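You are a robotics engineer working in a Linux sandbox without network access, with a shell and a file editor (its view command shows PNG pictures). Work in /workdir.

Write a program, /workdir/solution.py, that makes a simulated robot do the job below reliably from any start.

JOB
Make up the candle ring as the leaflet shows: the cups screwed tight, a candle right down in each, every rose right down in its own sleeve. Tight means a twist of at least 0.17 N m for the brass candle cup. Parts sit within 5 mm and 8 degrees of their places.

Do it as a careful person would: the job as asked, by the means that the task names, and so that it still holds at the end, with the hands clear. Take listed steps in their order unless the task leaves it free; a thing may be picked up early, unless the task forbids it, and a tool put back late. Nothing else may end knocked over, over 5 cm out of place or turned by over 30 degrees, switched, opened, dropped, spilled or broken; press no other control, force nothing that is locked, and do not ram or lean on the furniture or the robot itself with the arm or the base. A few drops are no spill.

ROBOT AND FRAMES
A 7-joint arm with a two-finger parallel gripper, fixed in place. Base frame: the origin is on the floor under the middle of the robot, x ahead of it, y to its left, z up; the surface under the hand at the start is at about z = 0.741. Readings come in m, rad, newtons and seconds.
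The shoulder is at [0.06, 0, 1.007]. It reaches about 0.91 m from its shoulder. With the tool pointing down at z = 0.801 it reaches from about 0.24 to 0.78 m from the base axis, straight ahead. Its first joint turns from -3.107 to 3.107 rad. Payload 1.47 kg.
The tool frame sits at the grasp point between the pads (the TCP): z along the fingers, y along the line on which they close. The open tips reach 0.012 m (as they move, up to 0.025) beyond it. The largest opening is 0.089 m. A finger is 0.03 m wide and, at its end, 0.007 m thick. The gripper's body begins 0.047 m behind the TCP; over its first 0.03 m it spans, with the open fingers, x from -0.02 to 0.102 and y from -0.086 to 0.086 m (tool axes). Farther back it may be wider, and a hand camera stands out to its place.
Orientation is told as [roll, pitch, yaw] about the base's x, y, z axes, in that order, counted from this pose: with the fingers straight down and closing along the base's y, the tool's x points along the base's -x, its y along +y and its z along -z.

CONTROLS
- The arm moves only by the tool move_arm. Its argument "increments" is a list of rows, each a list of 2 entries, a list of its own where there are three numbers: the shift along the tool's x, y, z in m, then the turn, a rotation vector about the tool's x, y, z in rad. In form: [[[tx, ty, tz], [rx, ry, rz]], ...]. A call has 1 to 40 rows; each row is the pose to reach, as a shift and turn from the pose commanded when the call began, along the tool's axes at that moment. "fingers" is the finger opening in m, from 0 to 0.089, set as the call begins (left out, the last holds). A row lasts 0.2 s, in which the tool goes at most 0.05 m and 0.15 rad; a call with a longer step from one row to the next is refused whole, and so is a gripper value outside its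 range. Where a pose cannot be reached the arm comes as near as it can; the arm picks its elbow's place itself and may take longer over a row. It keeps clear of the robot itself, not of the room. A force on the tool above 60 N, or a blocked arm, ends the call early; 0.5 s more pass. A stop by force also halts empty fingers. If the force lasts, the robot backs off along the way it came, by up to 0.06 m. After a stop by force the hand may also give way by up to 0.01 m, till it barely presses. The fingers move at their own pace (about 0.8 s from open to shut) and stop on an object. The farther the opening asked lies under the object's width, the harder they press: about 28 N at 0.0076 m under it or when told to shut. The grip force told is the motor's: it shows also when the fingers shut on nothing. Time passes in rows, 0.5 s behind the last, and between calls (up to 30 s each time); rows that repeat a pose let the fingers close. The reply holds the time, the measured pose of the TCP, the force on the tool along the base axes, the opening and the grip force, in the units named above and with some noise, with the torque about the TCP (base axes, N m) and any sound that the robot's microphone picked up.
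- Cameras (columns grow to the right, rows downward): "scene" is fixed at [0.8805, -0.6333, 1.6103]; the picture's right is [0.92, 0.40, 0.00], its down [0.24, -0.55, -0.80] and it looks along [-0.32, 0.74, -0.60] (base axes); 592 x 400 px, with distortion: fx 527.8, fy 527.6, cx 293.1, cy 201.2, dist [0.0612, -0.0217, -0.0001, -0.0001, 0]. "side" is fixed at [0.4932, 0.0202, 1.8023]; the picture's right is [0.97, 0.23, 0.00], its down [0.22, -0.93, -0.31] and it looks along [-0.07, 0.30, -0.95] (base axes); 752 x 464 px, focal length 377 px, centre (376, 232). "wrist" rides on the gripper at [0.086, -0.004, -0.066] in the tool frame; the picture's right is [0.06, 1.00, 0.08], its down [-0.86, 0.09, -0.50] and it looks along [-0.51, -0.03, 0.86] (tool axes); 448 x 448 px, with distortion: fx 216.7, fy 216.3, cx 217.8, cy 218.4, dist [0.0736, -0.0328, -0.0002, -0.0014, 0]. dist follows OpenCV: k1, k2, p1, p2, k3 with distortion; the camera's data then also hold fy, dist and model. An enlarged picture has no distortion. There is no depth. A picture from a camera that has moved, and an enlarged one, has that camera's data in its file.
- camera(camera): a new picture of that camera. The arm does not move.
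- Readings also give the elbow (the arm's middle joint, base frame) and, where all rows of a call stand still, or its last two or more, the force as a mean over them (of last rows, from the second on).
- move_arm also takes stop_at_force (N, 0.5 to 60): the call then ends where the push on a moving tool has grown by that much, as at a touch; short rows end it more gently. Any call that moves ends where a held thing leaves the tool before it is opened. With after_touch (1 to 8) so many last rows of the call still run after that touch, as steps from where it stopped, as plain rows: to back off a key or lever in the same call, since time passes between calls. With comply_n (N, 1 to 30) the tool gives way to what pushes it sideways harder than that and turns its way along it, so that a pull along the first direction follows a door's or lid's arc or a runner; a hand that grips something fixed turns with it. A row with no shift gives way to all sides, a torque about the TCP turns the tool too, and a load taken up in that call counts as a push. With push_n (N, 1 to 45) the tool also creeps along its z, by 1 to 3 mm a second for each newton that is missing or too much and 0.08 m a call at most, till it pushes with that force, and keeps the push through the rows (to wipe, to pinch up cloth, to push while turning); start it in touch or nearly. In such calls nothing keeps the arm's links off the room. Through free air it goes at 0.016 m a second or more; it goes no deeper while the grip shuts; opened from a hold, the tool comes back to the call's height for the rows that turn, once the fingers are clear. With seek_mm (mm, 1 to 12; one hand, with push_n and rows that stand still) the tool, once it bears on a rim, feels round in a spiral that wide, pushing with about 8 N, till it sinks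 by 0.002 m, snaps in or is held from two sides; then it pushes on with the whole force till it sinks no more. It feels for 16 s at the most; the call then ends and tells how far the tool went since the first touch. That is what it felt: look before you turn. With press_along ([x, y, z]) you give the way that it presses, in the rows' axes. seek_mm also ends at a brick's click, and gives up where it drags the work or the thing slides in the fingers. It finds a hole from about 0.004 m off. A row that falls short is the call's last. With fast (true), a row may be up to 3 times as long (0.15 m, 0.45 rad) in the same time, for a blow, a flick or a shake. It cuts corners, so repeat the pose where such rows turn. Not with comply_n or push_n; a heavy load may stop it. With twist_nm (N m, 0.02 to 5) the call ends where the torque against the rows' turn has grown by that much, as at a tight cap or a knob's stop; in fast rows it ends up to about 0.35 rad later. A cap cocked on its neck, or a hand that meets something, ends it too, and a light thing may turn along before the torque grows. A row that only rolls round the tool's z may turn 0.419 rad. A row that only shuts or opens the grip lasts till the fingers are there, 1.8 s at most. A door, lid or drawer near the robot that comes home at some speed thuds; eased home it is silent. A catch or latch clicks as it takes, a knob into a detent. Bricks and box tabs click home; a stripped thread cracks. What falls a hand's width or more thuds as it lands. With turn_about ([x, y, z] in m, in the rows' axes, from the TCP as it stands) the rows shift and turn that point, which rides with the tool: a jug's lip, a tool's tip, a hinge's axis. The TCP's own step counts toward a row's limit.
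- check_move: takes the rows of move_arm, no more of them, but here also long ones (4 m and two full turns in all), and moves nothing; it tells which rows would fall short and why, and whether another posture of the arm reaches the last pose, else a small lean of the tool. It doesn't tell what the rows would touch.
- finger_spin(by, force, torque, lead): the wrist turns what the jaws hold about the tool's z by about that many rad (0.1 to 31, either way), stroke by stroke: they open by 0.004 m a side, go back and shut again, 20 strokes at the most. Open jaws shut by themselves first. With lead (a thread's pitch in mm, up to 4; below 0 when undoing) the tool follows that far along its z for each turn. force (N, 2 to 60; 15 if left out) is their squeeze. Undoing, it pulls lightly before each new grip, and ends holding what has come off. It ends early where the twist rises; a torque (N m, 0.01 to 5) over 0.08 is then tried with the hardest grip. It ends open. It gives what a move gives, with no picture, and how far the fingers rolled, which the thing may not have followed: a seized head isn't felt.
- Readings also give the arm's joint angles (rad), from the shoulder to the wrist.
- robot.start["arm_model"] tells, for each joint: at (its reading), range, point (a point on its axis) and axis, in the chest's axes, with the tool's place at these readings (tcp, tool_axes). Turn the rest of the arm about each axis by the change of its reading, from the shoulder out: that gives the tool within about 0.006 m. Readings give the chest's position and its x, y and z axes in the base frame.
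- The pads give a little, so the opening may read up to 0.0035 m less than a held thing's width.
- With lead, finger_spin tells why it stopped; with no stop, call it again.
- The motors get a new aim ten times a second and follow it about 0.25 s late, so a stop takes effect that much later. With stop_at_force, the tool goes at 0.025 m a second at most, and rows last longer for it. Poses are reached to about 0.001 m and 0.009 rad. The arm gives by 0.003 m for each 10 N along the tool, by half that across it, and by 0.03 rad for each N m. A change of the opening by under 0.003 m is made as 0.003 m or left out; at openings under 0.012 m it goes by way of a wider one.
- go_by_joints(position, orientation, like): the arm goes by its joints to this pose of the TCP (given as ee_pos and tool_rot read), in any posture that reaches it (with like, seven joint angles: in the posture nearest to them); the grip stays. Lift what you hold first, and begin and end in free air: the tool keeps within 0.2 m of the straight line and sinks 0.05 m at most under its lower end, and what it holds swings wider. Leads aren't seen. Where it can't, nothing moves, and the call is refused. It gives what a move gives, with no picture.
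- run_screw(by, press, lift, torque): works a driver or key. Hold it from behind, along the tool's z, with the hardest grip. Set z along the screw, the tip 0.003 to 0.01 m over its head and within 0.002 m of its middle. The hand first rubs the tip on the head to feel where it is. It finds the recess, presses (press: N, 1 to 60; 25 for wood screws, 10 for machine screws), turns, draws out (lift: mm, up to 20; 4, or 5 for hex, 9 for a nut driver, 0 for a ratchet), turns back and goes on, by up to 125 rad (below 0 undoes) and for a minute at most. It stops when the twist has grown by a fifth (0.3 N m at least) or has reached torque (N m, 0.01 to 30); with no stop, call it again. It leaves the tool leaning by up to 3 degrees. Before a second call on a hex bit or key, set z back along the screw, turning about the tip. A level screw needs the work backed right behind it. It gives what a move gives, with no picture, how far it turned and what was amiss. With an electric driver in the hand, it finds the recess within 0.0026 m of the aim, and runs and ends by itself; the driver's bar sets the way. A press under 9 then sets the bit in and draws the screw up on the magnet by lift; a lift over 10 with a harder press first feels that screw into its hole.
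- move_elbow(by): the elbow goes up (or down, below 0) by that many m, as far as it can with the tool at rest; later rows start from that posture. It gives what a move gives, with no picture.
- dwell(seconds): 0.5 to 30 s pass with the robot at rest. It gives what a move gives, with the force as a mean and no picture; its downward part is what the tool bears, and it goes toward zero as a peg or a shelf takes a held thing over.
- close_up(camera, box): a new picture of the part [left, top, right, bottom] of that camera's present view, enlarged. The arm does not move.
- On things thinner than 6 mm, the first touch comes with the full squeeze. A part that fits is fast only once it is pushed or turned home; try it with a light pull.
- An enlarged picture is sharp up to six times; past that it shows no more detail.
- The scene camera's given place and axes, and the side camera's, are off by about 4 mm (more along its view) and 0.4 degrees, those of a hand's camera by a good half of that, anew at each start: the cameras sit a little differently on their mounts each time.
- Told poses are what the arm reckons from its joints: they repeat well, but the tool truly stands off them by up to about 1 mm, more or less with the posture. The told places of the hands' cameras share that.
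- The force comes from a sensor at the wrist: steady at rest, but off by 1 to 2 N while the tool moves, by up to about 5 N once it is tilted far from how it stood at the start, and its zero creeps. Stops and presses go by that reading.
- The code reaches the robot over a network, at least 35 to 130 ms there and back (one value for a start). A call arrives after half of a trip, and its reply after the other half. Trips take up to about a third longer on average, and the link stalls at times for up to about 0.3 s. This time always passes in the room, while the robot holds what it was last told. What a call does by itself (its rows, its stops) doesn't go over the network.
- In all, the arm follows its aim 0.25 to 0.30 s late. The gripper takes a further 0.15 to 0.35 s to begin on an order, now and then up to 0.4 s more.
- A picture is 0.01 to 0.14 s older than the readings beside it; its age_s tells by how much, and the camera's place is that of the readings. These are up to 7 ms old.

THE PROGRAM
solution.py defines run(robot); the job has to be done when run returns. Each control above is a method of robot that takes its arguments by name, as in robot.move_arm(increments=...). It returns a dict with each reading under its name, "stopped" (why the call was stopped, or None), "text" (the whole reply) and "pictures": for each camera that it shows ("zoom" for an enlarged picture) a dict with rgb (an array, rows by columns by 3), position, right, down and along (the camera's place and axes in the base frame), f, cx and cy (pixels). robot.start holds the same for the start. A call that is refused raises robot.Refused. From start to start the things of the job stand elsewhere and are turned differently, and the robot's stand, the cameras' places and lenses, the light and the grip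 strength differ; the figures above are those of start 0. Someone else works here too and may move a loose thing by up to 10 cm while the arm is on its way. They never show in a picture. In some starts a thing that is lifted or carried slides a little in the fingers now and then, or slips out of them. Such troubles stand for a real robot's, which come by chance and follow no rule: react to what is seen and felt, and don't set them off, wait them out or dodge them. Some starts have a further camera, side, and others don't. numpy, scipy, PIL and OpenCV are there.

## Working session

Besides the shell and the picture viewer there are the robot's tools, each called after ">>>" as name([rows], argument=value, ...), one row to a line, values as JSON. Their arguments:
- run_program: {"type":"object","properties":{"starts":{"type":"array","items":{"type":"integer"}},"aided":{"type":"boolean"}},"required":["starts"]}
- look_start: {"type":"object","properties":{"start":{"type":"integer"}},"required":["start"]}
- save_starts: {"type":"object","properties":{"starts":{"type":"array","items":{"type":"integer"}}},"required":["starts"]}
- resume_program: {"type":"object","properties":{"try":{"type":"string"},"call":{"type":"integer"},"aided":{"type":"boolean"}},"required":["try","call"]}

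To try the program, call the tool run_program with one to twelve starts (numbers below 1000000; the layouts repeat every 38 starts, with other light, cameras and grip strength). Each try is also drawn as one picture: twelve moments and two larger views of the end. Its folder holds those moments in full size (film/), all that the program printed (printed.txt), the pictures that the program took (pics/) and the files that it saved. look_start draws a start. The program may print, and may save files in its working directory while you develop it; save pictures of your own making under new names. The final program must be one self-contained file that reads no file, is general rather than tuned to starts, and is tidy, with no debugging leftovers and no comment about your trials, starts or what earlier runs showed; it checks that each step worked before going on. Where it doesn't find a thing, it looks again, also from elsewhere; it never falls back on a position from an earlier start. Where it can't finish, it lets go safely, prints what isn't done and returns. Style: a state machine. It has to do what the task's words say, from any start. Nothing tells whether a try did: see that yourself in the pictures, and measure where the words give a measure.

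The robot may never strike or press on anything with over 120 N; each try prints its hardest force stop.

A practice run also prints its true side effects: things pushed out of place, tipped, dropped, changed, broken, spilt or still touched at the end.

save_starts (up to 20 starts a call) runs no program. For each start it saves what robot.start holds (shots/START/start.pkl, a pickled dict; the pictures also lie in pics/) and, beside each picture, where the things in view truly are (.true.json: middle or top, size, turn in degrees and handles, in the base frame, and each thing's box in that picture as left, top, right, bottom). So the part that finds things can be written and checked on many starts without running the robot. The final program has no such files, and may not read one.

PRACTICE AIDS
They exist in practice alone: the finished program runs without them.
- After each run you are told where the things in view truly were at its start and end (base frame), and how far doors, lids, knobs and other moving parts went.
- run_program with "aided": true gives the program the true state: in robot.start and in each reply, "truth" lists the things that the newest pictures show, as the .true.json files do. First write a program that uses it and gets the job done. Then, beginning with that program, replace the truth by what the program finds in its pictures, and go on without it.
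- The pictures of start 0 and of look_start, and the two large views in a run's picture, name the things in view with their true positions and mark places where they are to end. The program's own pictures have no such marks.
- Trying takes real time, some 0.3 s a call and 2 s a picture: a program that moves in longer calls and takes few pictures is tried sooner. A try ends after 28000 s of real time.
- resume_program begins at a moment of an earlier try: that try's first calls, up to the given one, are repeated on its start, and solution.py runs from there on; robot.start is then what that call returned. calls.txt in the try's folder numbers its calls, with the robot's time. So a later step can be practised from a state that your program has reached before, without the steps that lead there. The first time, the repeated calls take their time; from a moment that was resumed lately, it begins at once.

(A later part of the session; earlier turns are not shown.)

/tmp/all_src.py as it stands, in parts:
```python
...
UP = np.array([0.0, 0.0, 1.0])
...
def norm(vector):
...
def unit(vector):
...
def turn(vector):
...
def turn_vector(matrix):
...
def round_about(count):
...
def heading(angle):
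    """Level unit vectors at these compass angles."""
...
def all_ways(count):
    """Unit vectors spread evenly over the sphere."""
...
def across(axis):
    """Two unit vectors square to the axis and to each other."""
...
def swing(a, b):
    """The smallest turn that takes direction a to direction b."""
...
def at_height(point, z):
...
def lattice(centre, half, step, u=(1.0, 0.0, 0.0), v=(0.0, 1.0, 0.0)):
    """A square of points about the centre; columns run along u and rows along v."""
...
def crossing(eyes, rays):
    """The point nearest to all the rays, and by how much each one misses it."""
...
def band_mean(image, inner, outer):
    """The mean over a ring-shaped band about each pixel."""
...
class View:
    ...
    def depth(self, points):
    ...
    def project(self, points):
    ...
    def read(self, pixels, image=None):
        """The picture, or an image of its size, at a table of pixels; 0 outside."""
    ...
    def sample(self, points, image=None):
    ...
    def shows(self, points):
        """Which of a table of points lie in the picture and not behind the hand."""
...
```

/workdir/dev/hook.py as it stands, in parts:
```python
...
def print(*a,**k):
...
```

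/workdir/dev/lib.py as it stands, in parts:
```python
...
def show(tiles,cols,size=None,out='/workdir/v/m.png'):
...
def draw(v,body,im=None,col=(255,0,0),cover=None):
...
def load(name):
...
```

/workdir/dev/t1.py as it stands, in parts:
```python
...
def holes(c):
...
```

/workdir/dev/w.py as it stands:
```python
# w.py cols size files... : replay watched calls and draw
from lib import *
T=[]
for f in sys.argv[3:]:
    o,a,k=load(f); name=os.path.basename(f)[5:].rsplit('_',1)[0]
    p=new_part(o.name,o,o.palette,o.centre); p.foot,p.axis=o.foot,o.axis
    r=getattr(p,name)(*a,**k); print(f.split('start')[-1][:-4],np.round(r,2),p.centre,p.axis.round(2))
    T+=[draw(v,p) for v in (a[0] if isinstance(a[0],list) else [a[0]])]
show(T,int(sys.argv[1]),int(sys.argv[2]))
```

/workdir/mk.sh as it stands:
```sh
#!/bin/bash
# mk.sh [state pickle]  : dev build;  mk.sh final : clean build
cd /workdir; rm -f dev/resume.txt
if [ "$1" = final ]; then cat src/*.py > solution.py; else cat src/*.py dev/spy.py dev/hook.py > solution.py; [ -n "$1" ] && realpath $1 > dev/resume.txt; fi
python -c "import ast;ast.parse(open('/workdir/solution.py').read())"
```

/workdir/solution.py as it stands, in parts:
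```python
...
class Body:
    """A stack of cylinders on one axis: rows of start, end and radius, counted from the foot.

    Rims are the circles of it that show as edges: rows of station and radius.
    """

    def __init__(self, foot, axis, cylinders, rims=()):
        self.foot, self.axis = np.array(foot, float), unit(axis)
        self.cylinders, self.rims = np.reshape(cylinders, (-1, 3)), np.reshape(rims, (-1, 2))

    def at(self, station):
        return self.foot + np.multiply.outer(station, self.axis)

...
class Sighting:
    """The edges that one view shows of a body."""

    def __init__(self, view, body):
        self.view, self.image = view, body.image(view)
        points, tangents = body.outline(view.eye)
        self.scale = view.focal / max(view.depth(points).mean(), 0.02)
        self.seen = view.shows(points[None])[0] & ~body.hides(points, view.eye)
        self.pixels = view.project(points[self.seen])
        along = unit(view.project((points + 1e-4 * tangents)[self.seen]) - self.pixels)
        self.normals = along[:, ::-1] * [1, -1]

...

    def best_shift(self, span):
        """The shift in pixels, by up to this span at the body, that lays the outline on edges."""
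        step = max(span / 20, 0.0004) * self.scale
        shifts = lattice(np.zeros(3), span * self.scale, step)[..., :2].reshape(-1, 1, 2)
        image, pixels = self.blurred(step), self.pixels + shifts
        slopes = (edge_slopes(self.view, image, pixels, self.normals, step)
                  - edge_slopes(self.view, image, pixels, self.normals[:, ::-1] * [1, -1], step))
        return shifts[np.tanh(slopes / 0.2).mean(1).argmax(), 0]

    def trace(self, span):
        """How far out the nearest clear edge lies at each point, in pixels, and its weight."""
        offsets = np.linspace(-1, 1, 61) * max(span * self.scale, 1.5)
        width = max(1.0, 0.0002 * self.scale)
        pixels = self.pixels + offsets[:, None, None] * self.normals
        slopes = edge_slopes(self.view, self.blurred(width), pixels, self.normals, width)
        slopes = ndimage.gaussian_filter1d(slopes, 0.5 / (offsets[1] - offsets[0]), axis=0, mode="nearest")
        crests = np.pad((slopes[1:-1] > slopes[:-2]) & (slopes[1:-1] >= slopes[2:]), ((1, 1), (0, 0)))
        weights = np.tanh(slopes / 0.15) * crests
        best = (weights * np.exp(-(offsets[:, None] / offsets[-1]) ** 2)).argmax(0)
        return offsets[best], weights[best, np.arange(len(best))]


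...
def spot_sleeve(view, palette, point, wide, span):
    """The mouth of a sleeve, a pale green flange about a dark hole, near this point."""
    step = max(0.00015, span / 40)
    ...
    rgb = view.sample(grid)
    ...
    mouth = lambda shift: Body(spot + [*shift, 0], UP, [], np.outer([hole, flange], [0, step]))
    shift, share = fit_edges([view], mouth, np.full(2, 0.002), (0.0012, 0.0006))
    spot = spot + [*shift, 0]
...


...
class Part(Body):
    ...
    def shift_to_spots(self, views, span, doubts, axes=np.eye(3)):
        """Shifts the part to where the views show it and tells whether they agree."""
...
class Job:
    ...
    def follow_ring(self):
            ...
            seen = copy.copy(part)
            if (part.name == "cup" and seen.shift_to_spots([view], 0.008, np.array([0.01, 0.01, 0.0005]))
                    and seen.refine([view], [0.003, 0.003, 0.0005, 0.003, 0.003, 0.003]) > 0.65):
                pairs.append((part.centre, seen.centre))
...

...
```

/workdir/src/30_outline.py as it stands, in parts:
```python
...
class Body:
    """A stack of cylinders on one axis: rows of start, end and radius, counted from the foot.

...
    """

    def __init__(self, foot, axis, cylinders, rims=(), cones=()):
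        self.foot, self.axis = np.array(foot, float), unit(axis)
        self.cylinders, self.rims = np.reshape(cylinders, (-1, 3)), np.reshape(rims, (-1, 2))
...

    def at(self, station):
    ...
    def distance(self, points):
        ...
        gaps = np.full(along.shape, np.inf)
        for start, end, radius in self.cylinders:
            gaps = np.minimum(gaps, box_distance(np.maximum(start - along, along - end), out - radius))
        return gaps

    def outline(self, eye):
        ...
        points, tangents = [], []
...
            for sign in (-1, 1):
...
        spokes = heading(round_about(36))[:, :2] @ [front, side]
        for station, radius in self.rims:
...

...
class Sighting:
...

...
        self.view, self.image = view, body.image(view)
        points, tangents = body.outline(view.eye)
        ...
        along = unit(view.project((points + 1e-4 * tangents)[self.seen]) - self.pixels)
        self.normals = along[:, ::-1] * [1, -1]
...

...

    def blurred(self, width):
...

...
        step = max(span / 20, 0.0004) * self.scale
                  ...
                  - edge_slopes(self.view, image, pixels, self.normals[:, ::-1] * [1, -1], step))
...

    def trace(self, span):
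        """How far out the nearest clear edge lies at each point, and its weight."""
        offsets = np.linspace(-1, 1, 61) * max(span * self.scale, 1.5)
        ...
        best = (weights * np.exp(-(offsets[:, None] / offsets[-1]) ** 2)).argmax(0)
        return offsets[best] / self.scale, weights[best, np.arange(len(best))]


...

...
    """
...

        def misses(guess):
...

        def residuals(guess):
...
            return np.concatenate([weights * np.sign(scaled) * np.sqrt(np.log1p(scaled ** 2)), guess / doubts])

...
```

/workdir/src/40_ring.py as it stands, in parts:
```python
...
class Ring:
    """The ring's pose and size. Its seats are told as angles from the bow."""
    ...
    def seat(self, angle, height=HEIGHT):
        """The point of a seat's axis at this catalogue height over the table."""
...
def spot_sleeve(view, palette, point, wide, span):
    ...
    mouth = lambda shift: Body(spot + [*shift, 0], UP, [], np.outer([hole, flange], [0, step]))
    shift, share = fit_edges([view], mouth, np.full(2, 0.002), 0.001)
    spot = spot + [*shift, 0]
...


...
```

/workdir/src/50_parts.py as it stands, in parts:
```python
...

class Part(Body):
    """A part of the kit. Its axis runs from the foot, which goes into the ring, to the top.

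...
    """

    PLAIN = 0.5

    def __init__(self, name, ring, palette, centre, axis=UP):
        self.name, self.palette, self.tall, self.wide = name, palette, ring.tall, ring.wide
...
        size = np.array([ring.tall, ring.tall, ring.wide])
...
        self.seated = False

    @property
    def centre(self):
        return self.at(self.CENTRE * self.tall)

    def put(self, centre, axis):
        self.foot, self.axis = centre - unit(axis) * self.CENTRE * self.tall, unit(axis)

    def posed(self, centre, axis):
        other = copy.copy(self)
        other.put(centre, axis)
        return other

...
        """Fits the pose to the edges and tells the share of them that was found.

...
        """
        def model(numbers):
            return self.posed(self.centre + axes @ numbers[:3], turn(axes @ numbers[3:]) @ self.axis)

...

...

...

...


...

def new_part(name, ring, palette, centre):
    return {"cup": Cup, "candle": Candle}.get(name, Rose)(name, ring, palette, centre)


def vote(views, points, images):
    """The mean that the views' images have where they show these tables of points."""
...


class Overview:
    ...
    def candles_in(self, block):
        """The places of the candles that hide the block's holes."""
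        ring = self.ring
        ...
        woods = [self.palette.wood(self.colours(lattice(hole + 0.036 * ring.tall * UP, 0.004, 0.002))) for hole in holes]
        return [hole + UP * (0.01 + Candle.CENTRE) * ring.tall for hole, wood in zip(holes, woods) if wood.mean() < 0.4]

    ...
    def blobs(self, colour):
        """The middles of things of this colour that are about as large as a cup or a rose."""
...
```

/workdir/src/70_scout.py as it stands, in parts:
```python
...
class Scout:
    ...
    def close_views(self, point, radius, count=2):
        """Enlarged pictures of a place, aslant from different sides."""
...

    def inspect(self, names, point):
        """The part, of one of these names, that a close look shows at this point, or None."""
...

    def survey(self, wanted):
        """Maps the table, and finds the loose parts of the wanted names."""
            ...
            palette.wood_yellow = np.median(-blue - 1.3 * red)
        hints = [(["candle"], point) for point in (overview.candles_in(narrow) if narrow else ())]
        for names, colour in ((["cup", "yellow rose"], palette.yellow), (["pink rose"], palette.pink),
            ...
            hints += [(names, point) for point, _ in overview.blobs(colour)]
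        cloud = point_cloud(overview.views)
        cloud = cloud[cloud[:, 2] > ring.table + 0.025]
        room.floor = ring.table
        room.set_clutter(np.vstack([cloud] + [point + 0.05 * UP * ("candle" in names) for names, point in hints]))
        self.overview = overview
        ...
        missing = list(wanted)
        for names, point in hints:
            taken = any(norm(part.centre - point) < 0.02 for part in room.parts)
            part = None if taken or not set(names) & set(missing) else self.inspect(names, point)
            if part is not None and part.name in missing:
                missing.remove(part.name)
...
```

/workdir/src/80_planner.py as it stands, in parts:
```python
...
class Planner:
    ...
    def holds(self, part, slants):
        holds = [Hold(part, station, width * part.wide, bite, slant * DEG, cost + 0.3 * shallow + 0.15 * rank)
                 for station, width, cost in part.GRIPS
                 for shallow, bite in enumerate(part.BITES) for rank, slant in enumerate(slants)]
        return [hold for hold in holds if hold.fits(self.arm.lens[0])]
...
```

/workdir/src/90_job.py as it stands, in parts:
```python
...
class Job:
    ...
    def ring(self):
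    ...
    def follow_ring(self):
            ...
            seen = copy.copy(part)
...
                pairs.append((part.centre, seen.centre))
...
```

View /workdir/v/m.png

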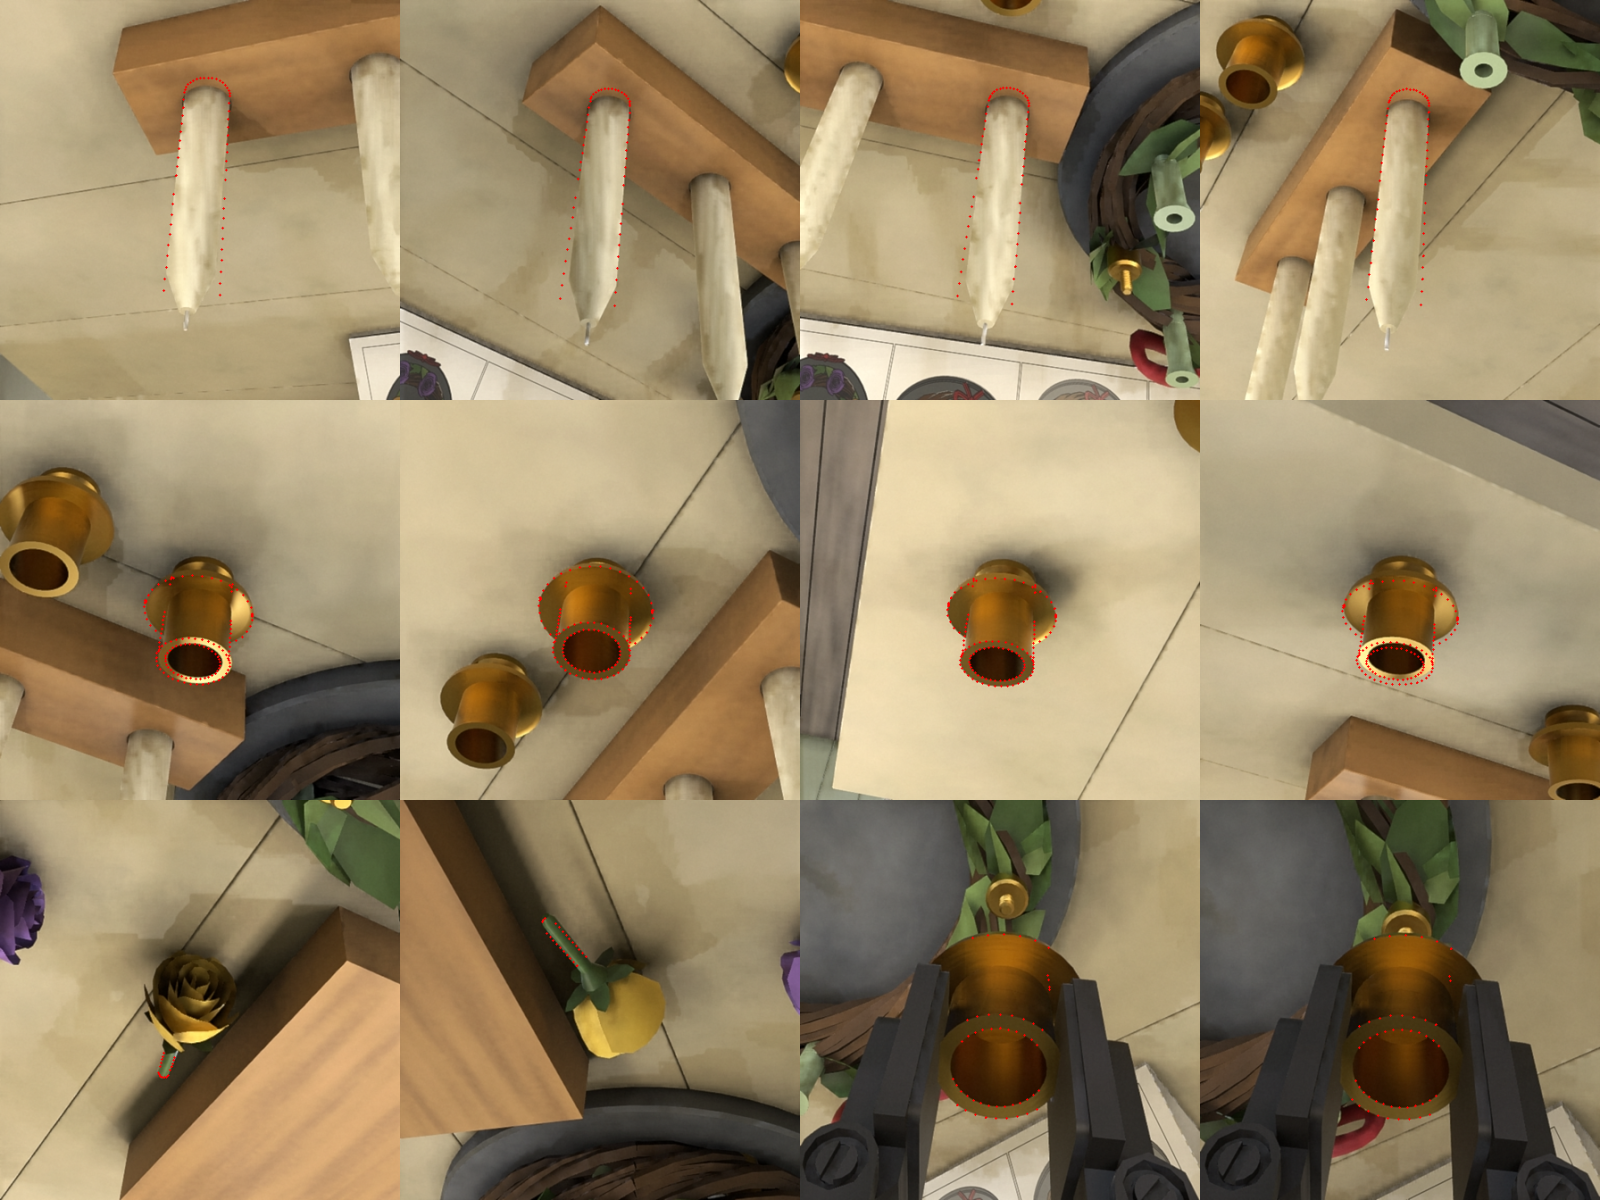

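```bash
cd /workdir && python - <<'EOF'
p='src/30_outline.py'; s=open(p).read()
s=s.replace('''    Rims are the circles of it that show as edges: rows of station and radius.
''','''    Its edges in a picture are its rims (rows of station and radius) and the flanks of its
    cones (rows of a station and radius for either end).
''')
s=s.replace("cylinders, rims=()):","cylinders, rims=(), cones=()):").replace("np.reshape(rims, (-1, 2))\n","np.reshape(rims, (-1, 2))\n        self.cones = np.reshape(cones, (-1, 2, 2))\n")
a=s.index("        for start, end, radius in self.cylinders:\n            stations"); b=s.index("        spokes = heading(round_about(36))")
s=s[:a]+'''        for start, end in self.cones:
            stations, radii = np.linspace(start, end, 12)[1:-1].T
            near = min(radii.mean() / norm(toward), 1.0)
            for sign in (-1, 1):
                points.append(self.at(stations) + np.outer(radii, near * front + sign * np.sqrt(1 - near ** 2) * side))
                tangents.append(unit(np.gradient(points[-1], axis=0)))
'''+s[b:]
s=s.replace('''    def __init__(self, view, body):
''','''    def __init__(self, view, body, slip=0.0):
''').replace('''    """The edges that one view shows of a body."""''','''    """The edges that one view shows of a body, which may seem to have slipped across the view."""''')
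s=s.replace('''        self.normals = along[:, ::-1] * [1, -1]
''','''        self.normals = along[:, ::-1] * [1, -1]
        self.pixels += slip * self.scale

    def moved(self, body, slip):
        """How far out the edge points would lie for another pose of the body."""
        pixels = self.view.project(body.outline(self.view.eye)[0][self.seen])
        return np.sum(((pixels - self.pixels) / self.scale + slip) * self.normals, 1)
''')
s=s.replace('''    def best_shift(self, span):
        """The shift in pixels, by up to this span at the body, that lays the outline on edges."""''','''    def best_slip(self, span):
        """The slip, by up to this span, that lays the outline on edges."""''').replace("argmax(), 0]\n","argmax(), 0] / self.scale\n")
s=s.replace("at each point, in pixels, and its weight","at each point, and its weight").replace("return offsets[best], weights","return offsets[best] / self.scale, weights")
a=s.index("def fit_edges")
s=s[:a]+'''def fit_edges(views, model, doubts, span, start=0.0):
    """Fits a model, which makes a body of some numbers, to edges at most the span off.

    The numbers are expected to be zero, give or take their doubts. Views from different
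    postures may disagree a little. Gives the numbers and the share of the outline found.
    """
    count = len(doubts)
    numbers = np.zeros(count) + start
    sightings = [s for s in (Sighting(view, model(numbers)) for view in views) if s.seen.sum() > 5]
    numbers = np.concatenate([numbers] + [s.best_slip(span) for s in sightings])
    doubts = np.append(doubts, np.full(2 * len(sightings), 0.0007 if len(sightings) > 1 else 0.0001))
    for reach in (0.0016, 0.001, 0.0007):
        slips = numbers[count:].reshape(-1, 2)
        sightings = [Sighting(s.view, model(numbers[:count]), slip) for s, slip in zip(sightings, slips)]
        if not sightings or not all(s.seen.any() for s in sightings):
            return numbers[:count], 0.0
        offsets, weights = map(np.concatenate, zip(*(s.trace(reach) for s in sightings)))

        def misses(guess):
            body = model(guess[:count])
            return np.concatenate([s.moved(body, slip) for s, slip in zip(sightings, guess[count:].reshape(-1, 2))]) - offsets

        def residuals(guess):
            scaled = misses(guess) / (reach / 3)
            return np.concatenate([weights * np.sign(scaled) * np.sqrt(np.log1p(scaled ** 2)), guess / doubts])

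        numbers = least_squares(residuals, numbers, x_scale=np.maximum(doubts, 0.001), max_nfev=20).x
    return numbers[:count], np.mean((np.abs(misses(numbers)) < 0.0005) * (weights > 0.15))
'''
open(p,'w').write(s)
p='src/40_ring.py'; s=open(p).read()
s=s.replace("np.full(2, 0.002), (0.0012, 0.0006))","np.full(2, 0.002), 0.001)")
open(p,'w').write(s)

p='src/50_parts.py'; s=open(p).read()
a=s.index("class Part(Body)"); b=s.index("def new_part")
s=s[:a]+'''class Part(Body):
    """A part of the kit. Its axis runs from the foot, which goes into the ring, to the top.

    The tables of each kind are in catalogue size. CENTRE is the station by which the part
    is sighted. MOUTH is the foot's height as it meets its seat, ENTRY how far it then slides
    in and REST its height in the end. GRIPS are rows of station, width and cost, BITES say
    how far the finger tips go past the station and SLANTS how far the fingers may lean from
    the axis, in degrees; the better ones come first.
    """

    PLAIN = 0.5

    def __init__(self, name, ring, palette, centre, axis=UP):
        self.name, self.palette, self.tall, self.wide = name, palette, ring.tall, ring.wide
        super().__init__(centre, axis, self.CYLINDERS, self.RIMS, self.CONES)
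        size = np.array([ring.tall, ring.tall, ring.wide])
        self.cylinders, self.rims, self.cones = self.cylinders * size, self.rims * size[1:], self.cones * size[1:]
        self.put(centre, axis)
        self.seated = False

    @property
    def centre(self):
        return self.at(self.CENTRE * self.tall)

    def put(self, centre, axis):
        self.foot, self.axis = centre - unit(axis) * self.CENTRE * self.tall, unit(axis)

    def posed(self, centre, axis):
        other = copy.copy(self)
        other.put(centre, axis)
        return other

    def refine(self, views, doubts, span, axes=np.eye(3), guess=None):
        """Fits the pose to the edges and tells the share of them that was found.

        The doubts are those of a shift along and a turn about the given axes; the fit may
        start from a guess at the part's axis.
        """
        def model(numbers):
            return self.posed(self.centre + axes @ numbers[:3], turn(axes @ numbers[3:]) @ self.axis)

        start = 0.0 if guess is None else np.append(np.zeros(3), turn_vector(swing(self.axis, guess)) @ axes)
        numbers, share = fit_edges(views, model, doubts, span, start)
        self.put(model(numbers).centre, model(numbers).axis)
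        return share

    def measure(self, views):
        """Finds the part near its present pose in views from several sides; tells how well."""
        return self.refine(views, [0.01] * 3 + [0.02] * 3, 0.012)

    def shows_in(self, view):
        """Whether a view shows the part where it is thought to be."""
        seen = copy.copy(self)
        return seen.refine([view], [0.001] * 3 + [0.02] * 3, 0.008) > 0.5 and norm(seen.centre - self.centre) < 0.0035

    def measure_in_hand(self, view, tool):
        """Finds how the part sits between the fingers, which leave it little play across them."""
        return self.refine([view], [0.0015, 0.001, 0.002, 0.04, 0.04, 0.04], 0.01, tool)


class Cup(Part):
    CYLINDERS = [(0.0, 0.0135, 0.0128), (0.015, 0.0165, 0.0214), (0.0165, 0.037, 0.0132)]
    RIMS = [(0.0165, 0.0216), (0.037, 0.0136), (0.037, 0.0102)]
    CONES = []
    CENTRE, MOUTH, ENTRY, REST = 0.022, 0.0643, 0.0065, 0.0555
    GRIPS = [(0.029, 0.0263, 0.0)]
    BITES = (0.009, 0.005, 0.002)
    SLANTS = (0, 5, -5, 10, -10, 20, -20, 30, -30, 40, -40)
    PLAIN = 0.75


class Candle(Part):
    CYLINDERS = [(0.0, 0.05, 0.0097), (0.05, 0.095, 0.009), (0.095, 0.115, 0.005)]
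    RIMS = []
    CONES = [(0.022, 0.0096, 0.055, 0.0091), (0.055, 0.0091, 0.088, 0.0086), (0.09, 0.0086, 0.107, 0.003)]
    CENTRE, MOUTH, ENTRY, REST = 0.07, 0.0925, 0.022, 0.0705
    GRIPS = [(0.08, 0.0185, 0.0)]
    BITES = (0.016, 0.008, 0.002)
    SLANTS = (0, 10, -10, 20, -20, 30, 40, 50)


class Rose(Part):
    """Its head is too ragged for an outline and is sighted by colour."""

    CYLINDERS = [(0.0, 0.035, 0.0024), (0.037, 0.065, 0.0186)]
    RIMS = []
    CONES = [(0.002, 0.0024, 0.027, 0.0024)]
    CENTRE, MOUTH, ENTRY, REST = 0.0535, 0.072, 0.0235, 0.0485
    GRIPS = [(0.0505, 0.0372, 0.0)]
    BITES = (0.012, 0.009, 0.005)
    SLANTS = (30, 35, 25, 40, 20, 45, 50, 10, 55)

    def image(self, view):
        return np.dstack([super().image(view), np.float32(0.4 * self.palette.green(view.rgb))])

    def outline(self, eye):
        points, tangents = super().outline(eye)
        radius, toward = self.cylinders[0, 2], unit(eye - self.foot)
        side = unit(np.cross(self.axis, toward))
        spokes = heading(np.linspace(0.5, np.pi - 0.5, 7))[:, :2] @ [side, np.cross(side, toward)]
        return np.vstack([points, self.at(radius) + radius * spokes]), np.vstack([tangents, np.cross(toward, spokes)])

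    def head(self, view, span):
        """The point beside the centre, at most the span off, where a view shows the head, or None."""
        step, radius = 0.0007, self.cylinders[1, 2]
        grid = lattice(self.centre, span + 1.6 * radius, step, *across(unit(self.centre - view.eye)))
        petals = getattr(self.palette, self.name.split()[0])(view.sample(grid)) * view.shows(grid)
        fill = band_mean(petals, 0, radius / step) - band_mean(petals, 1.3 * radius / step, 1.6 * radius / step)
        fill *= norm(grid - self.centre) < span
        if fill.max() < 0.35:
            return None
        petals *= norm(grid - grid[np.unravel_index(fill.argmax(), fill.shape)]) < 1.3 * radius
        return np.tensordot(petals, grid) / petals.sum()

    def stem_scores(self, views, axes):
        """How well a green stem shows in the views, for each of these axes through the head."""
        points = self.centre - axes[:, None] * np.linspace(0.024, 0.05, 9)[:, None] * self.tall
        scores = []
        for view in views:
            toward = unit(self.centre - view.eye)
            green = cv2.GaussianBlur(np.float32(self.palette.green(view.rgb)), (0, 0),
                                     0.001 * view.focal / view.depth(self.centre))
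            aside = 0.0055 * self.wide * unit(np.cross(axes, toward))[:, None]
            ridge = view.sample(points, green) - sum(view.sample(points + k * aside, green) for k in (-1, 1)) / 2
            plain = view.shows(points) & (norm(np.cross(points - self.centre, toward)) > 0.022 * self.wide)
            scores.append(((ridge - 0.15) * plain).mean(1))
        return np.mean(scores, 0)

    def measure(self, views):
        heads = [self.head(view, 0.015) for view in views]
        if any(head is None for head in heads):
            return 0.0
        centre, misses = crossing([v.eye for v in views], [unit(head - v.eye) for v, head in zip(views, heads)])
        self.put(centre, self.axis)
        axes = all_ways(6000)
        scores = self.stem_scores(views, axes)
        if misses.max() > 0.005 or scores.max() < 0.04:
            return 0.0
        self.put(centre, axes[scores.argmax()])
        return self.refine(views, [0.0015] * 3 + [0.1] * 3, 0.003)

    def shows_in(self, view):
        head = self.head(view, 0.01)
        if head is None or norm(head - self.centre) > 0.005:
            return False
        return abs(self.axis[2]) > 0.9 or self.stem_scores([view], self.axis[None])[0] >= 0

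    def measure_in_hand(self, view, tool):
        head = self.head(view, 0.012)
        if head is not None and norm(head - self.centre) > 0.004:
            self.put(head, self.axis)
        axes = unit(lattice(self.axis, 0.4, 0.02, *across(self.axis))).reshape(-1, 3)
        guess = axes[np.argmax(self.stem_scores([view], axes) - norm(axes - self.axis) ** 2)]
        return self.refine([view], [0.0015, 0.001, 0.0015, 0.05, 0.05, 0.05], 0.008, tool, guess)


'''+s[b:]
open(p,'w').write(s)
p='src/90_job.py'; s=open(p).read()
s=s.replace('''            if (part.name == "cup" and seen.shift_to_spots([view], 0.008, np.array([0.01, 0.01, 0.0005]))
                    and seen.refine([view], [0.003, 0.003, 0.0005, 0.003, 0.003, 0.003]) > 0.65):''','''            if part.name == "cup" and seen.refine([view], [0.004, 0.004, 0.0007] + [0.003] * 3, 0.008) > part.PLAIN:''')
open(p,'w').write(s)
EOF
cd dev; python w.py 4 400 ../runs/016_start0/w/*_measure_c*.pkl ../runs/016_start0/w/01{09,13}_measure_y*.pkl | cut -c5- | paste - -; cat > t8.py <<'EOF'
from lib import *
T=[]
for f in sorted(glob.glob('../runs/016_start0/w/*measure_candle.pkl')):
    o,(vs,),k=load(f); foot=at_height(o.foot,0.7415+.01)
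    def model(x):
        r0,r1,r2,r3,s2=np.array([.0096,.0091,.0086,.003,.09])+x[2:]
        return Body(foot+[x[0],x[1],0],UP,[],[],np.array([(.022,r0,.055,r1),(.055,r1,s2,r2),(s2,r2,.107,r3)])*[o.tall,o.wide,o.tall,o.wide])
    n,sh=fit_edges(vs,model,np.full(7,.003),.005); print(n*1000,sh); T+=[draw(v,model(n)) for v in vs]
show(T,3,330)
EOF
python t8.py
```

```text
0075_measure_candle 0.95 [0.644  0.1188 0.8328] [-0.  0.  1.]	0081_measure_candle 0.98 [0.5905 0.1626 0.833 ] [-0.  0.  1.]
0085_measure_candle 0.8 [0.5361 0.207  0.8236] [0.01 0.01 1.  ]	0089_measure_cup 0.98 [0.5456 0.0882 0.7635] [-0.  0.  1.]
0097_measure_cup 0.97 [0.5031 0.141  0.7636] [0. 0. 1.]	0103_measure_cup 0.97 [ 0.6053 -0.0239  0.7636] [0. 0. 1.]
0109_measure_cup 0.47 [0.2891 0.4892 0.7576] [-0.02 -0.01  1.  ]	0113_measure_cup 0.41 [0.0283 0.5299 0.7538] [-0.01  0.01  1.  ]
0117_measure_cup 0.41 [0.3975 0.4281 0.7848] [ 0.02 -0.01  1.  ]	0121_measure_cup 0.43 [0.5066 0.2863 0.7844] [0.01 0.02 1.  ]
0109_measure_yellowrose 1.0 [0.2873 0.4884 0.7621] [ 0.9  -0.42  0.04]	0113_measure_yellowrose 1.0 [0.0292 0.5288 0.7611] [-0.29  0.96  0.  ]
[-0.06   -1.2948  0.2057  0.2762  0.1714 -2.391  -0.8029] 0.775
[ 0.4865 -0.7106  0.2557  0.3212  0.2257 -1.7062  0.2284] 0.825
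[ 1.2778 -0.4345  0.2095  0.2945  0.2324 -0.3425  0.8928] 0.8
```

```bash
cd /workdir && python - <<'EOF'
p='src/30_outline.py'; s=open(p).read()
s=s.replace("        return shifts[np.tanh(slopes / 0.2).mean(1).argmax(), 0] / self.scale\n","        slips = shifts[:, 0] / self.scale\n        return slips[np.argmax(np.tanh(slopes / 0.2).mean(1) * (1 - 0.1 * norm(slips / span) ** 2))]\n")
open(p,'w').write(s)
p='src/50_parts.py'; s=open(p).read()
s=s.replace('''    RIMS = []
    CONES = [(0.022, 0.0096, 0.055, 0.0091), (0.055, 0.0091, 0.088, 0.0086), (0.09, 0.0086, 0.107, 0.003)]
''','''    RIMS = [(0.0, 0.0098)]
    CONES = [(0.0, 0.0098, 0.022, 0.0098), (0.022, 0.0098, 0.055, 0.0094),
             (0.055, 0.0094, 0.09, 0.0088), (0.09, 0.0088, 0.107, 0.0027)]
''')
s=s.replace('''    SLANTS = (0, 10, -10, 20, -20, 30, 40, 50)
''','''    SLANTS, SLANT_COST = (0, 10, -10, 20, -20, 30, 40, 50), 0.03

    def hides(self, points, eye):
        return super().hides(points, eye) | ((points - self.foot) @ self.axis < self.buried - 0.001)

    def measure(self, views):
        return self.refine(views, [0.005, 0.005, 0.001] + [0.02] * 3, 0.008)
''')
s=s.replace("    SLANTS = (0, 5, -5, 10, -10, 20, -20, 30, -30, 40, -40)","    SLANTS, SLANT_COST = (0, 10, -10, 20, -20, 30, -30, 40, -40), 0.15")
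s=s.replace("    SLANTS = (30, 35, 25, 40, 20, 45, 50, 10, 55)","    SLANTS, SLANT_COST = (30, 35, 40, 45, 50, 55, 20, 10), 0.05")
s=s.replace("the axis, in degrees; the better ones come first.","the axis, in degrees, the best first.")
s=s.replace("centre, axis=UP):\n        self.name,","centre, axis=UP, buried=0.0):\n        self.name,").replace("        self.seated = False\n","        self.seated, self.buried = False, buried\n")
a=s.index("def new_part"); b=s.index("def vote")
s=s[:a]+s[b:]
s=s.replace('''        """The places of the candles that hide the block's holes."""''','''        """The candles that hide the block's holes."""''')
s=s.replace("        return [hole + UP * (0.01 + Candle.CENTRE) * ring.tall for hole, wood in zip(holes, woods) if wood.mean() < 0.4]",
"""        return [Candle("candle", ring, self.palette, hole + UP * (0.01 + Candle.CENTRE) * ring.tall, UP, 0.022 * ring.tall)
                for hole, wood in zip(holes, woods) if wood.mean() < 0.4]""")
open(p,'w').write(s)
p='src/70_scout.py'; s=open(p).read()
a=s.index("    def inspect(self"); b=s.index("    def survey(self")
s=s[:a]+'''    def inspect(self, guesses):
        """The first of these guesses at one thing that a close look bears out, or None."""
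        views = self.close_views(guesses[0].centre, 0.075 * self.ring.tall)
        return next((part for part in guesses if part.measure(views) > part.PLAIN), None)

'''+s[b:]
a=s.index("        hints = [(["); b=s.index("        cloud = point_cloud")
s=s[:a]+'''        hints = [[candle] for candle in (overview.candles_in(narrow) if narrow else ())]
        for colour in ("yellow", "pink", "purple"):
            for point, _ in overview.blobs(getattr(palette, colour)):
                hints.append([Cup("cup", ring, palette, point + 0.005 * UP)] * (colour == "yellow")
                             + [Rose(f"{colour} rose", ring, palette, point)])
'''+s[b:]
s=s.replace('''[point + 0.05 * UP * ("candle" in names) for names, point in hints]''','''[part.at(part.cylinders[-1, 1]) for part, *_ in hints]''')
a=s.index("        for names, point in hints:"); b=s.index("            if part is not None and")
s=s[:a]+'''        for guesses in hints:
            taken = [part.centre for part in room.parts] + list(ring.seat(Ring.STUDS, Cup.REST))
            if norm(taken - guesses[0].centre).min() < 0.02 or all(part.name not in missing for part in guesses):
                continue
            part = self.inspect(guesses)
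'''+s[b:]
open(p,'w').write(s)
p='src/80_planner.py'; s=open(p).read()
s=s.replace("cost + 0.3 * shallow + 0.15 * rank)","\n                      cost + 0.3 * shallow + part.SLANT_COST * abs(slant - slants[0]))").replace("for rank, slant in enumerate(slants)","for slant in slants").replace("DEG, \n","DEG,\n")
open(p,'w').write(s)
EOF
sed -i 's/p=new_part(o.name,o,o.palette,o.centre);/p=type(o)(o.name,o,o.palette,o.centre,UP,getattr(o,"buried",.022));/' dev/w.py; ./mk.sh
```

```text
(no output)
```

>>> run_program(starts=[1,11], aided=true)

```text
start 1: the program ran to its end; ended at 637 s after 329 calls; force stops 0; side effects: none; picture: runs/017_start1/film.png
truly, at the start (base frame, m): vine candle ring middle [0.474, 0.271, 0.837], turned -49.0 degrees; cream taper candle middle [0.684, 0.181, 0.87], turned 0.0 degrees; cream taper candle middle [0.721, 0.104, 0.87], turned 41.0 degrees; cream taper candle middle [0.757, 0.027, 0.87], turned -130.0 degrees; pink rose pick middle [0.046, 0.453, 0.834], turned 139.0 degrees; yellow rose pick middle [0.164, 0.366, 0.834], turned -12.0 degrees; purple rose pick middle [0.322, 0.632, 0.834], turned -162.0 degrees; purple rose pick middle [0.106, 0.544, 0.834], turned 147.0 degrees; yellow rose pick middle [0.206, 0.262, 0.834], turned -139.0 degrees; pink rose pick middle [0.276, 0.524, 0.834], turned -48.0 degrees; brass candle cup middle [0.444, 0.031, 0.819], turned -83.0 degrees; brass candle cup middle [0.55, 0.005, 0.819], turned 127.0 degrees; brass candle cup middle [0.653, -0.093, 0.819], turned 66.0 degrees
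truly, at the end (base frame, m):

start 11: the program ran to its end; ended at 419 s after 204 calls; force stops 0; side effects: ring base is still touched; ring cup is still touched; ring cup was turned back after it was tightened; picture: runs/017_start11/film.png
truly, at the start (base frame, m): vine candle ring middle [0.482, 0.27, 0.705], turned -62.0 degrees; cream taper candle middle [0.695, 0.121, 0.74], turned 26.0 degrees; cream taper candle middle [0.723, 0.054, 0.74], turned 128.0 degrees; cream taper candle middle [0.752, -0.013, 0.74], turned -133.0 degrees; pink rose pick middle [0.287, 0.677, 0.685], turned 127.0 degrees; yellow rose pick middle [0.117, 0.481, 0.685], turned -119.0 degrees; purple rose pick middle [0.433, 0.457, 0.685], turned -21.0 degrees; purple rose pick middle [0.397, 0.589, 0.685], turned 45.0 degrees; yellow rose pick middle [0.241, 0.319, 0.685], turned -51.0 degrees; pink rose pick middle [0.195, 0.426, 0.685], turned -80.0 degrees; brass candle cup middle [0.535, 0.07, 0.686], turned 72.0 degrees; brass candle cup middle [0.501, -0.036, 0.686], turned -65.0 degrees; brass candle cup middle [0.572, -0.045, 0.686], turned 46.0 degrees; candle block middle [0.723, 0.054, 0.682], turned -67.0 degrees; word block middle [0.918, -0.016, 0.733], turned 69.0 degrees
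truly, at the end (base frame, m): vine candle ring middle [0.45, 0.275, 0.705], turned -53.0 degrees; cream taper candle middle [0.695, 0.121, 0.74], turned 26.0 degrees; cream taper candle middle [0.723, 0.054, 0.74], turned 128.0 degrees; cream taper candle middle [0.752, -0.013, 0.74], turned -133.0 degrees; pink rose pick middle [0.287, 0.677, 0.685], turned 127.0 degrees; yellow rose pick middle [0.117, 0.481, 0.685], turned -119.0 degrees; purple rose pick middle [0.433, 0.457, 0.685], turned -21.0 degrees; purple rose pick middle [0.397, 0.589, 0.685], turned 45.0 degrees; yellow rose pick middle [0.241, 0.319, 0.685], turned -51.0 degrees; pink rose pick middle [0.195, 0.426, 0.685], turned -80.0 degrees; brass candle cup middle [0.533, 0.336, 0.748], turned 168.0 degrees; brass candle cup middle [0.501, -0.036, 0.686], turned -65.0 degrees; brass candle cup middle [0.463, 0.174, 0.745], turned 76.0 degrees; candle ring leaflet middle [0.65, 0.535, 0.796], turned -47.0 degrees; candle block middle [0.723, 0.054, 0.682], turned -67.0 degrees; rose pick block middle [0.275, 0.49, 0.681], turned -40.0 degrees
```

```bash
cd /workdir && for s in 1 11; do grep seen runs/017_start$s/log.txt | awk '{printf "%s ", ($4=="rose")?$5:$4}'; grep -v seen runs/017_start$s/log.txt | sed -E 's/twist \[ *[-0-9.]+ +[-0-9.]+ +([-0-9.]+) *\]/\1/g' | tr -s ' ' | cut -c1-200; done; grep -n "" runs/017_start11/replies.txt | sed -n '158,204p' | cut -d: -f2- | sed -E "s/'press_along': [^]]*\], //; s/'//g" | cut -c1-290 | tail -22
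```

```text
0.89 0.87 0.86 0.97 0.98 0.96 0.6 1.0 0.68 1.0 0.93 1.0 [26 survey 27s] None
[118 pick 135s] the cup at 60 degrees from the bow slant 0 cost 0.37
 hold 1.0 [-0.9 -0.1 -1.1] [ 0.003 0. -1. ]
 ring 1 [0.1 0.3] -0.04
 hold 1.0 [ 0.1 0.2 -0.2] [ 0.003 -0.003 -1. ]
cup sunk 6.153404610139024 of 6.630000000000002 [0.5 0.1 0.4]
 0.18 0.2 0.22 0.23 0.25 0.25 0.25 0.24 0.5
[166 pick 253s] the cup at 180 degrees from the bow slant 0 cost 0.13
 hold 1.0 [ 0. 0.3 -0.8] [ 0.002 0.002 -1. ]
 ring 2 [-0.2 -0.7] 0.01
 hold 1.0 [-0.4 -0.2 -0.1] [ 0.004 0.002 -1. ]
cup sunk 6.147162800697825 of 6.630000000000002 [0.1 0. 0. ]
 0.19 0.21 0.22 0.22 0.26 0.24 0.25 0.25 0.43
[207 pick 368s] the cup at 300 degrees from the bow slant 0 cost 1.10
 hold 1.0 [ 0.1 -0.1 -0.4] [ 0.008 0.002 -1. ]
 ring 2 [ 0.6 -0.8] 0.05
 hold 0.98 [-0.3 0.2 -0.3] [ 0.006 0.001 -1. ]
cup sunk 6.302040145241272 of 6.630000000000002 [ 0.2 0.1 -0.2]
 0.17 0.17 0.18 0.19 0.21 0.22 0.22 0.22 0.33
[251 pick 470s] the pink rose at 140 degrees from the bow slant 30 cost 0.36
 hold 1.0 [ 0.9 -0.3 -2.1] [-0.524 0.011 -0.852]
 ring 3 [-0.9 0.8] -0.0
 hold 0.96 [-0.6 0.5 1.9] [-0.493 0.006 -0.87 ]
pink rose sunk 24.514534432210077 of 23.970000000000006 [-0.4 0.7 -0.1]
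[277 pick 494s] the pink rose at 220 degrees from the bow slant 30 cost 0.47
 hold 1.0 [ 1.7 -0.1 1.4] [-0.492 -0.003 -0.871]
 ring 3 [ 0.1 -0.7] -0.13
 hold 1.0 [ 1. 0. -2.4] [-0.511 -0.004 -0.859]
pink rose sunk 0.02255057793087989 of 23.970000000000006 [-0.5 0.5 -1. ]
 seek [-12.6224 -0.5978 -19.8692] 23.527420954697398
[301 pick 520s] the yellow rose at 100 degrees from the bow slant 30 cost 0.30
 hold 1.0 [ 1.6 0.4 -3.1] [-0.531 -0.009 -0.847]
 ring 2 [0.5 1.6] 0.01
 hold 1.0 [ 1.2 0.1 -2.6] [-0.554 -0.009 -0.832]
yellow rose sunk -3.0070089536993194 of 23.970000000000006 [1.3 1.8 0.6]
 seek [-14.0845 -0.6407 -12.3132] 18.18760218137605
[327 pick 553s] the yellow rose at 260 degrees from the bow slant 30 cost 1.67
pick: the yellow rose is no longer where it was
0.83 0.83 0.82 0.98 0.95 0.96 1.0 0.96 0.84 1.0 1.0 1.0 [28 survey 27s] None
[126 pick 133s] the cup at 60 degrees from the bow slant 0 cost 0.38
 hold 0.98 [ 0.7 0.6 -1. ] [ 0.005 0.001 -1. ]
 ring 2 [-0.1 2.3] 0.25
 hold 0.98 [-0.2 -0. -0.6] [ 0.004 -0.001 -1. ]
cup sunk 4.279995838968431 of 7.150000000000002 [-0.2 -0.3 0.2]
 0.22 0.23 0.22 0.27 0.25 0.28 0.29
[174 pick 266s] the cup at 180 degrees from the bow slant 0 cost 0.20
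 hold 1.0 [ 1.7 0.2 -2.4] [ 0.005 -0.008 -1. ]
 ring 2 [ 0.6 -2. ] 0.27
 hold 0.98 [ 0. -0.1 -0. ] [ 0.003 -0.008 -1. ]
cup sunk -2.021962211735673 of 7.150000000000002 [-0.3 -0.2 -0.3]
 seek [-2.4381 3.8246 -3.9906] 3.990245539094883
screw: the cup slipped out of the fingers
183 close_up {box: [161, 185, 310, 334]} 
184 move_arm {stop_at_force: 4.0, rows: (7, [[-0.0019, 0.0005, 0.0322], [-0.0004, -0.0002, -0.0]])} 346.8 [0.5769,0.3225,0.7995] [-0.007,0.005,0.0] [0.1,0.1,-0.8] [-0.03,0.02,-0.01] 0.0276 28.4
185 move_arm {rows: (1, [[-0.0003, -0.0005, -0.0001], [0.0, 0.0, 0.0]])} 347.6 [0.5769,0.3224,0.7998] [-0.007,0.005,-0.002] [0.2,0.0,-0.7] [-0.02,0.03,-0.01] 0.0276 28.0
186 move_arm {rows: (1, [[-0.0003, -0.0004, 0.0002], [0.0, 0.0, 0.0]])} 348.5 [0.5777,0.3211,0.7998] [-0.007,0.005,-0.002] [0.0,0.0,-0.7] [-0.01,0.0,-0.01] 0.0276 27.8
187 move_arm {rows: (1, [[0.0005, 0.0009, 0.0002], [0.0, 0.0, 0.0]])} 349.4 [0.5769,0.3225,0.7994] [-0.007,0.005,0.0] [0.2,-0.3,-0.7] [0.03,0.03,-0.02] 0.0276 27.7
188 close_up {box: [114, 118, 353, 357]} 
189 close_up {box: [160, 184, 312, 336]} 
190 move_arm {stop_at_force: 4.0, rows: (3, [[-0.0008, -0.0018, 0.0148], [-0.0001, -0.0016, 0.0]])} 351.1 [0.5777,0.3204,0.7849] [-0.007,0.005,-0.002] [0.1,-0.1,-0.7] [-0.01,0.03,0.0] 0.0276 27.5
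191 move_arm {rows: (1, [[0.0, 0.0002, 0.0003], [0.0, 0.0, 0.0]])} 351.9 [0.5777,0.3205,0.7853] [-0.007,0.005,-0.002] [0.2,0.0,-0.8] [-0.01,0.05,0.0] 0.0276 28.0
192 move_arm {rows: (1, [[0.0, 0.0001, 0.0007], [0.0, 0.0, 0.0]])} 352.8 [0.5778,0.3204,0.7841] [-0.007,0.005,-0.002] [0.2,0.1,-0.7] [-0.03,0.05,0.0] 0.0276 27.5
193 move_arm {rows: (1, [[0.0001, 0.0002, -0.0005], [0.0, 0.0, 0.0]])} 353.7 [0.5778,0.3204,0.7842] [-0.007,0.005,-0.002] [0.2,0.1,-0.7] [-0.03,0.05,0.0] 0.0276 27.6
194 move_arm {stop_at_force: 3, rows: (12, [[-0.0001, 0.0001, 0.0171], [0.0, 0.0, 0.0]])} 355.2 [0.5776,0.3203,0.7816] [-0.009,0.005,-0.002] [-0.3,-0.2,-0.3] [-0.08,0.07,-0.01] 0.0276 27.8 stopped in row 5: the force on the tool changed by as much as was asked; the commanded pose now lies 
195 move_arm {push_n: 4, seek_mm: 5, rows: (6, [[0, 0, 0], [0, 0, 0]])} 361.8 [0.5749,0.3165,0.7756] [-0.002,-0.003,0.005] [0.8,0.9,0.8] [-0.02,0.02,0.0] 0.0276 28.2 the tool went since the first touch: [-0.0025,-0.0038,-0.0001] stopped in row 6: it sank and bears again,or is held from two
196 move_arm {turn_about: [-0.0011, 0.004, 0.0268], push_n: 3, twist_nm: 0.1, rows: (40, [[0.0, 0.0, 0.0], [0.0156, 0.0104, 5.2]])} 371.7 [0.5809,0.3194,0.7745] [-0.002,-0.01,1.087] [2.2,2.4,2.9] [0.12,0.09,0.02] 0.0276 27.9
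197 move_arm {fingers: 0.0395, rows: (1, [[0, 0, 0], [0, 0, 0]])} 373.4 [0.5809,0.3193,0.7744] [-0.002,-0.01,1.084] [0.2,0.0,-0.2] [-0.01,0.05,0.0] 0.0395 0.0
198 move_arm {turn_about: [0.0016, 0.0049, 0.0255], rows: (40, [[0.0, 0.0, 0.0], [-0.052, -0.0104, -5.1997]])} 382.0 [0.5745,0.3171,0.7719] [-0.002,-0.007,0.012] [0.4,3.3,0.3] [0.1,0.03,-0.04] 0.04 1.9
199 move_arm {fingers: 0.0, rows: (1, [[0, 0, 0], [0, 0, 0]])} 383.5 [0.5741,0.317,0.7721] [0.003,-0.007,0.01] [-0.7,2.6,1.5] [0.1,0.01,-0.05] 0.0276 28.0
200 move_arm {turn_about: [-0.0018, 0.0033, 0.0233], push_n: 3, twist_nm: 0.1, rows: (40, [[0.0, 0.0, 0.0], [0.0364, -0.0156, 5.1998]])} 397.0 [0.5819,0.3139,0.7706] [-0.003,-0.007,1.086] [1.9,1.8,3.2] [-0.04,-0.04,0.01] 0.0273 27.8
201 move_arm {fingers: 0.0395, rows: (1, [[0, 0, 0], [0, 0, 0]])} 398.7 [0.5818,0.3138,0.7705] [-0.003,-0.007,1.086] [0.3,0.1,-0.2] [-0.02,0.07,-0.01] 0.0393 0.2
202 move_arm {turn_about: [-0.003, 0.0082, 0.0217], rows: (40, [[0.0, 0.0, 0.0], [-0.0364, -0.0156, -5.1998]])} 407.4 [0.572,0.3134,0.7697] [-0.004,-0.01,0.01] [3.9,1.9,0.3] [0.01,0.0,-0.1] 0.0395 0.5
203 move_arm {fingers: 0.0, rows: (1, [[0, 0, 0], [0, 0, 0]])} 408.8 [0.5696,0.3143,0.7692] [-0.007,0.0,0.011] [-0.7,1.6,2.6] [0.04,0.07,-0.04] 0.0 22.7
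204 move_arm {turn_about: [-0.0065, 0.0062, 0.0203], push_n: 3, twist_nm: 0.1, rows: (40, [[0.0, 0.0, 0.0], [0.0, 0.0364, 5.1999]])} 419.1 [0.5812,0.3094,0.7348] [-0.014,-0.005,1.084] [2.4,0.4,3.2] [0.0,0.12,0.0] 0.0 22.4
```

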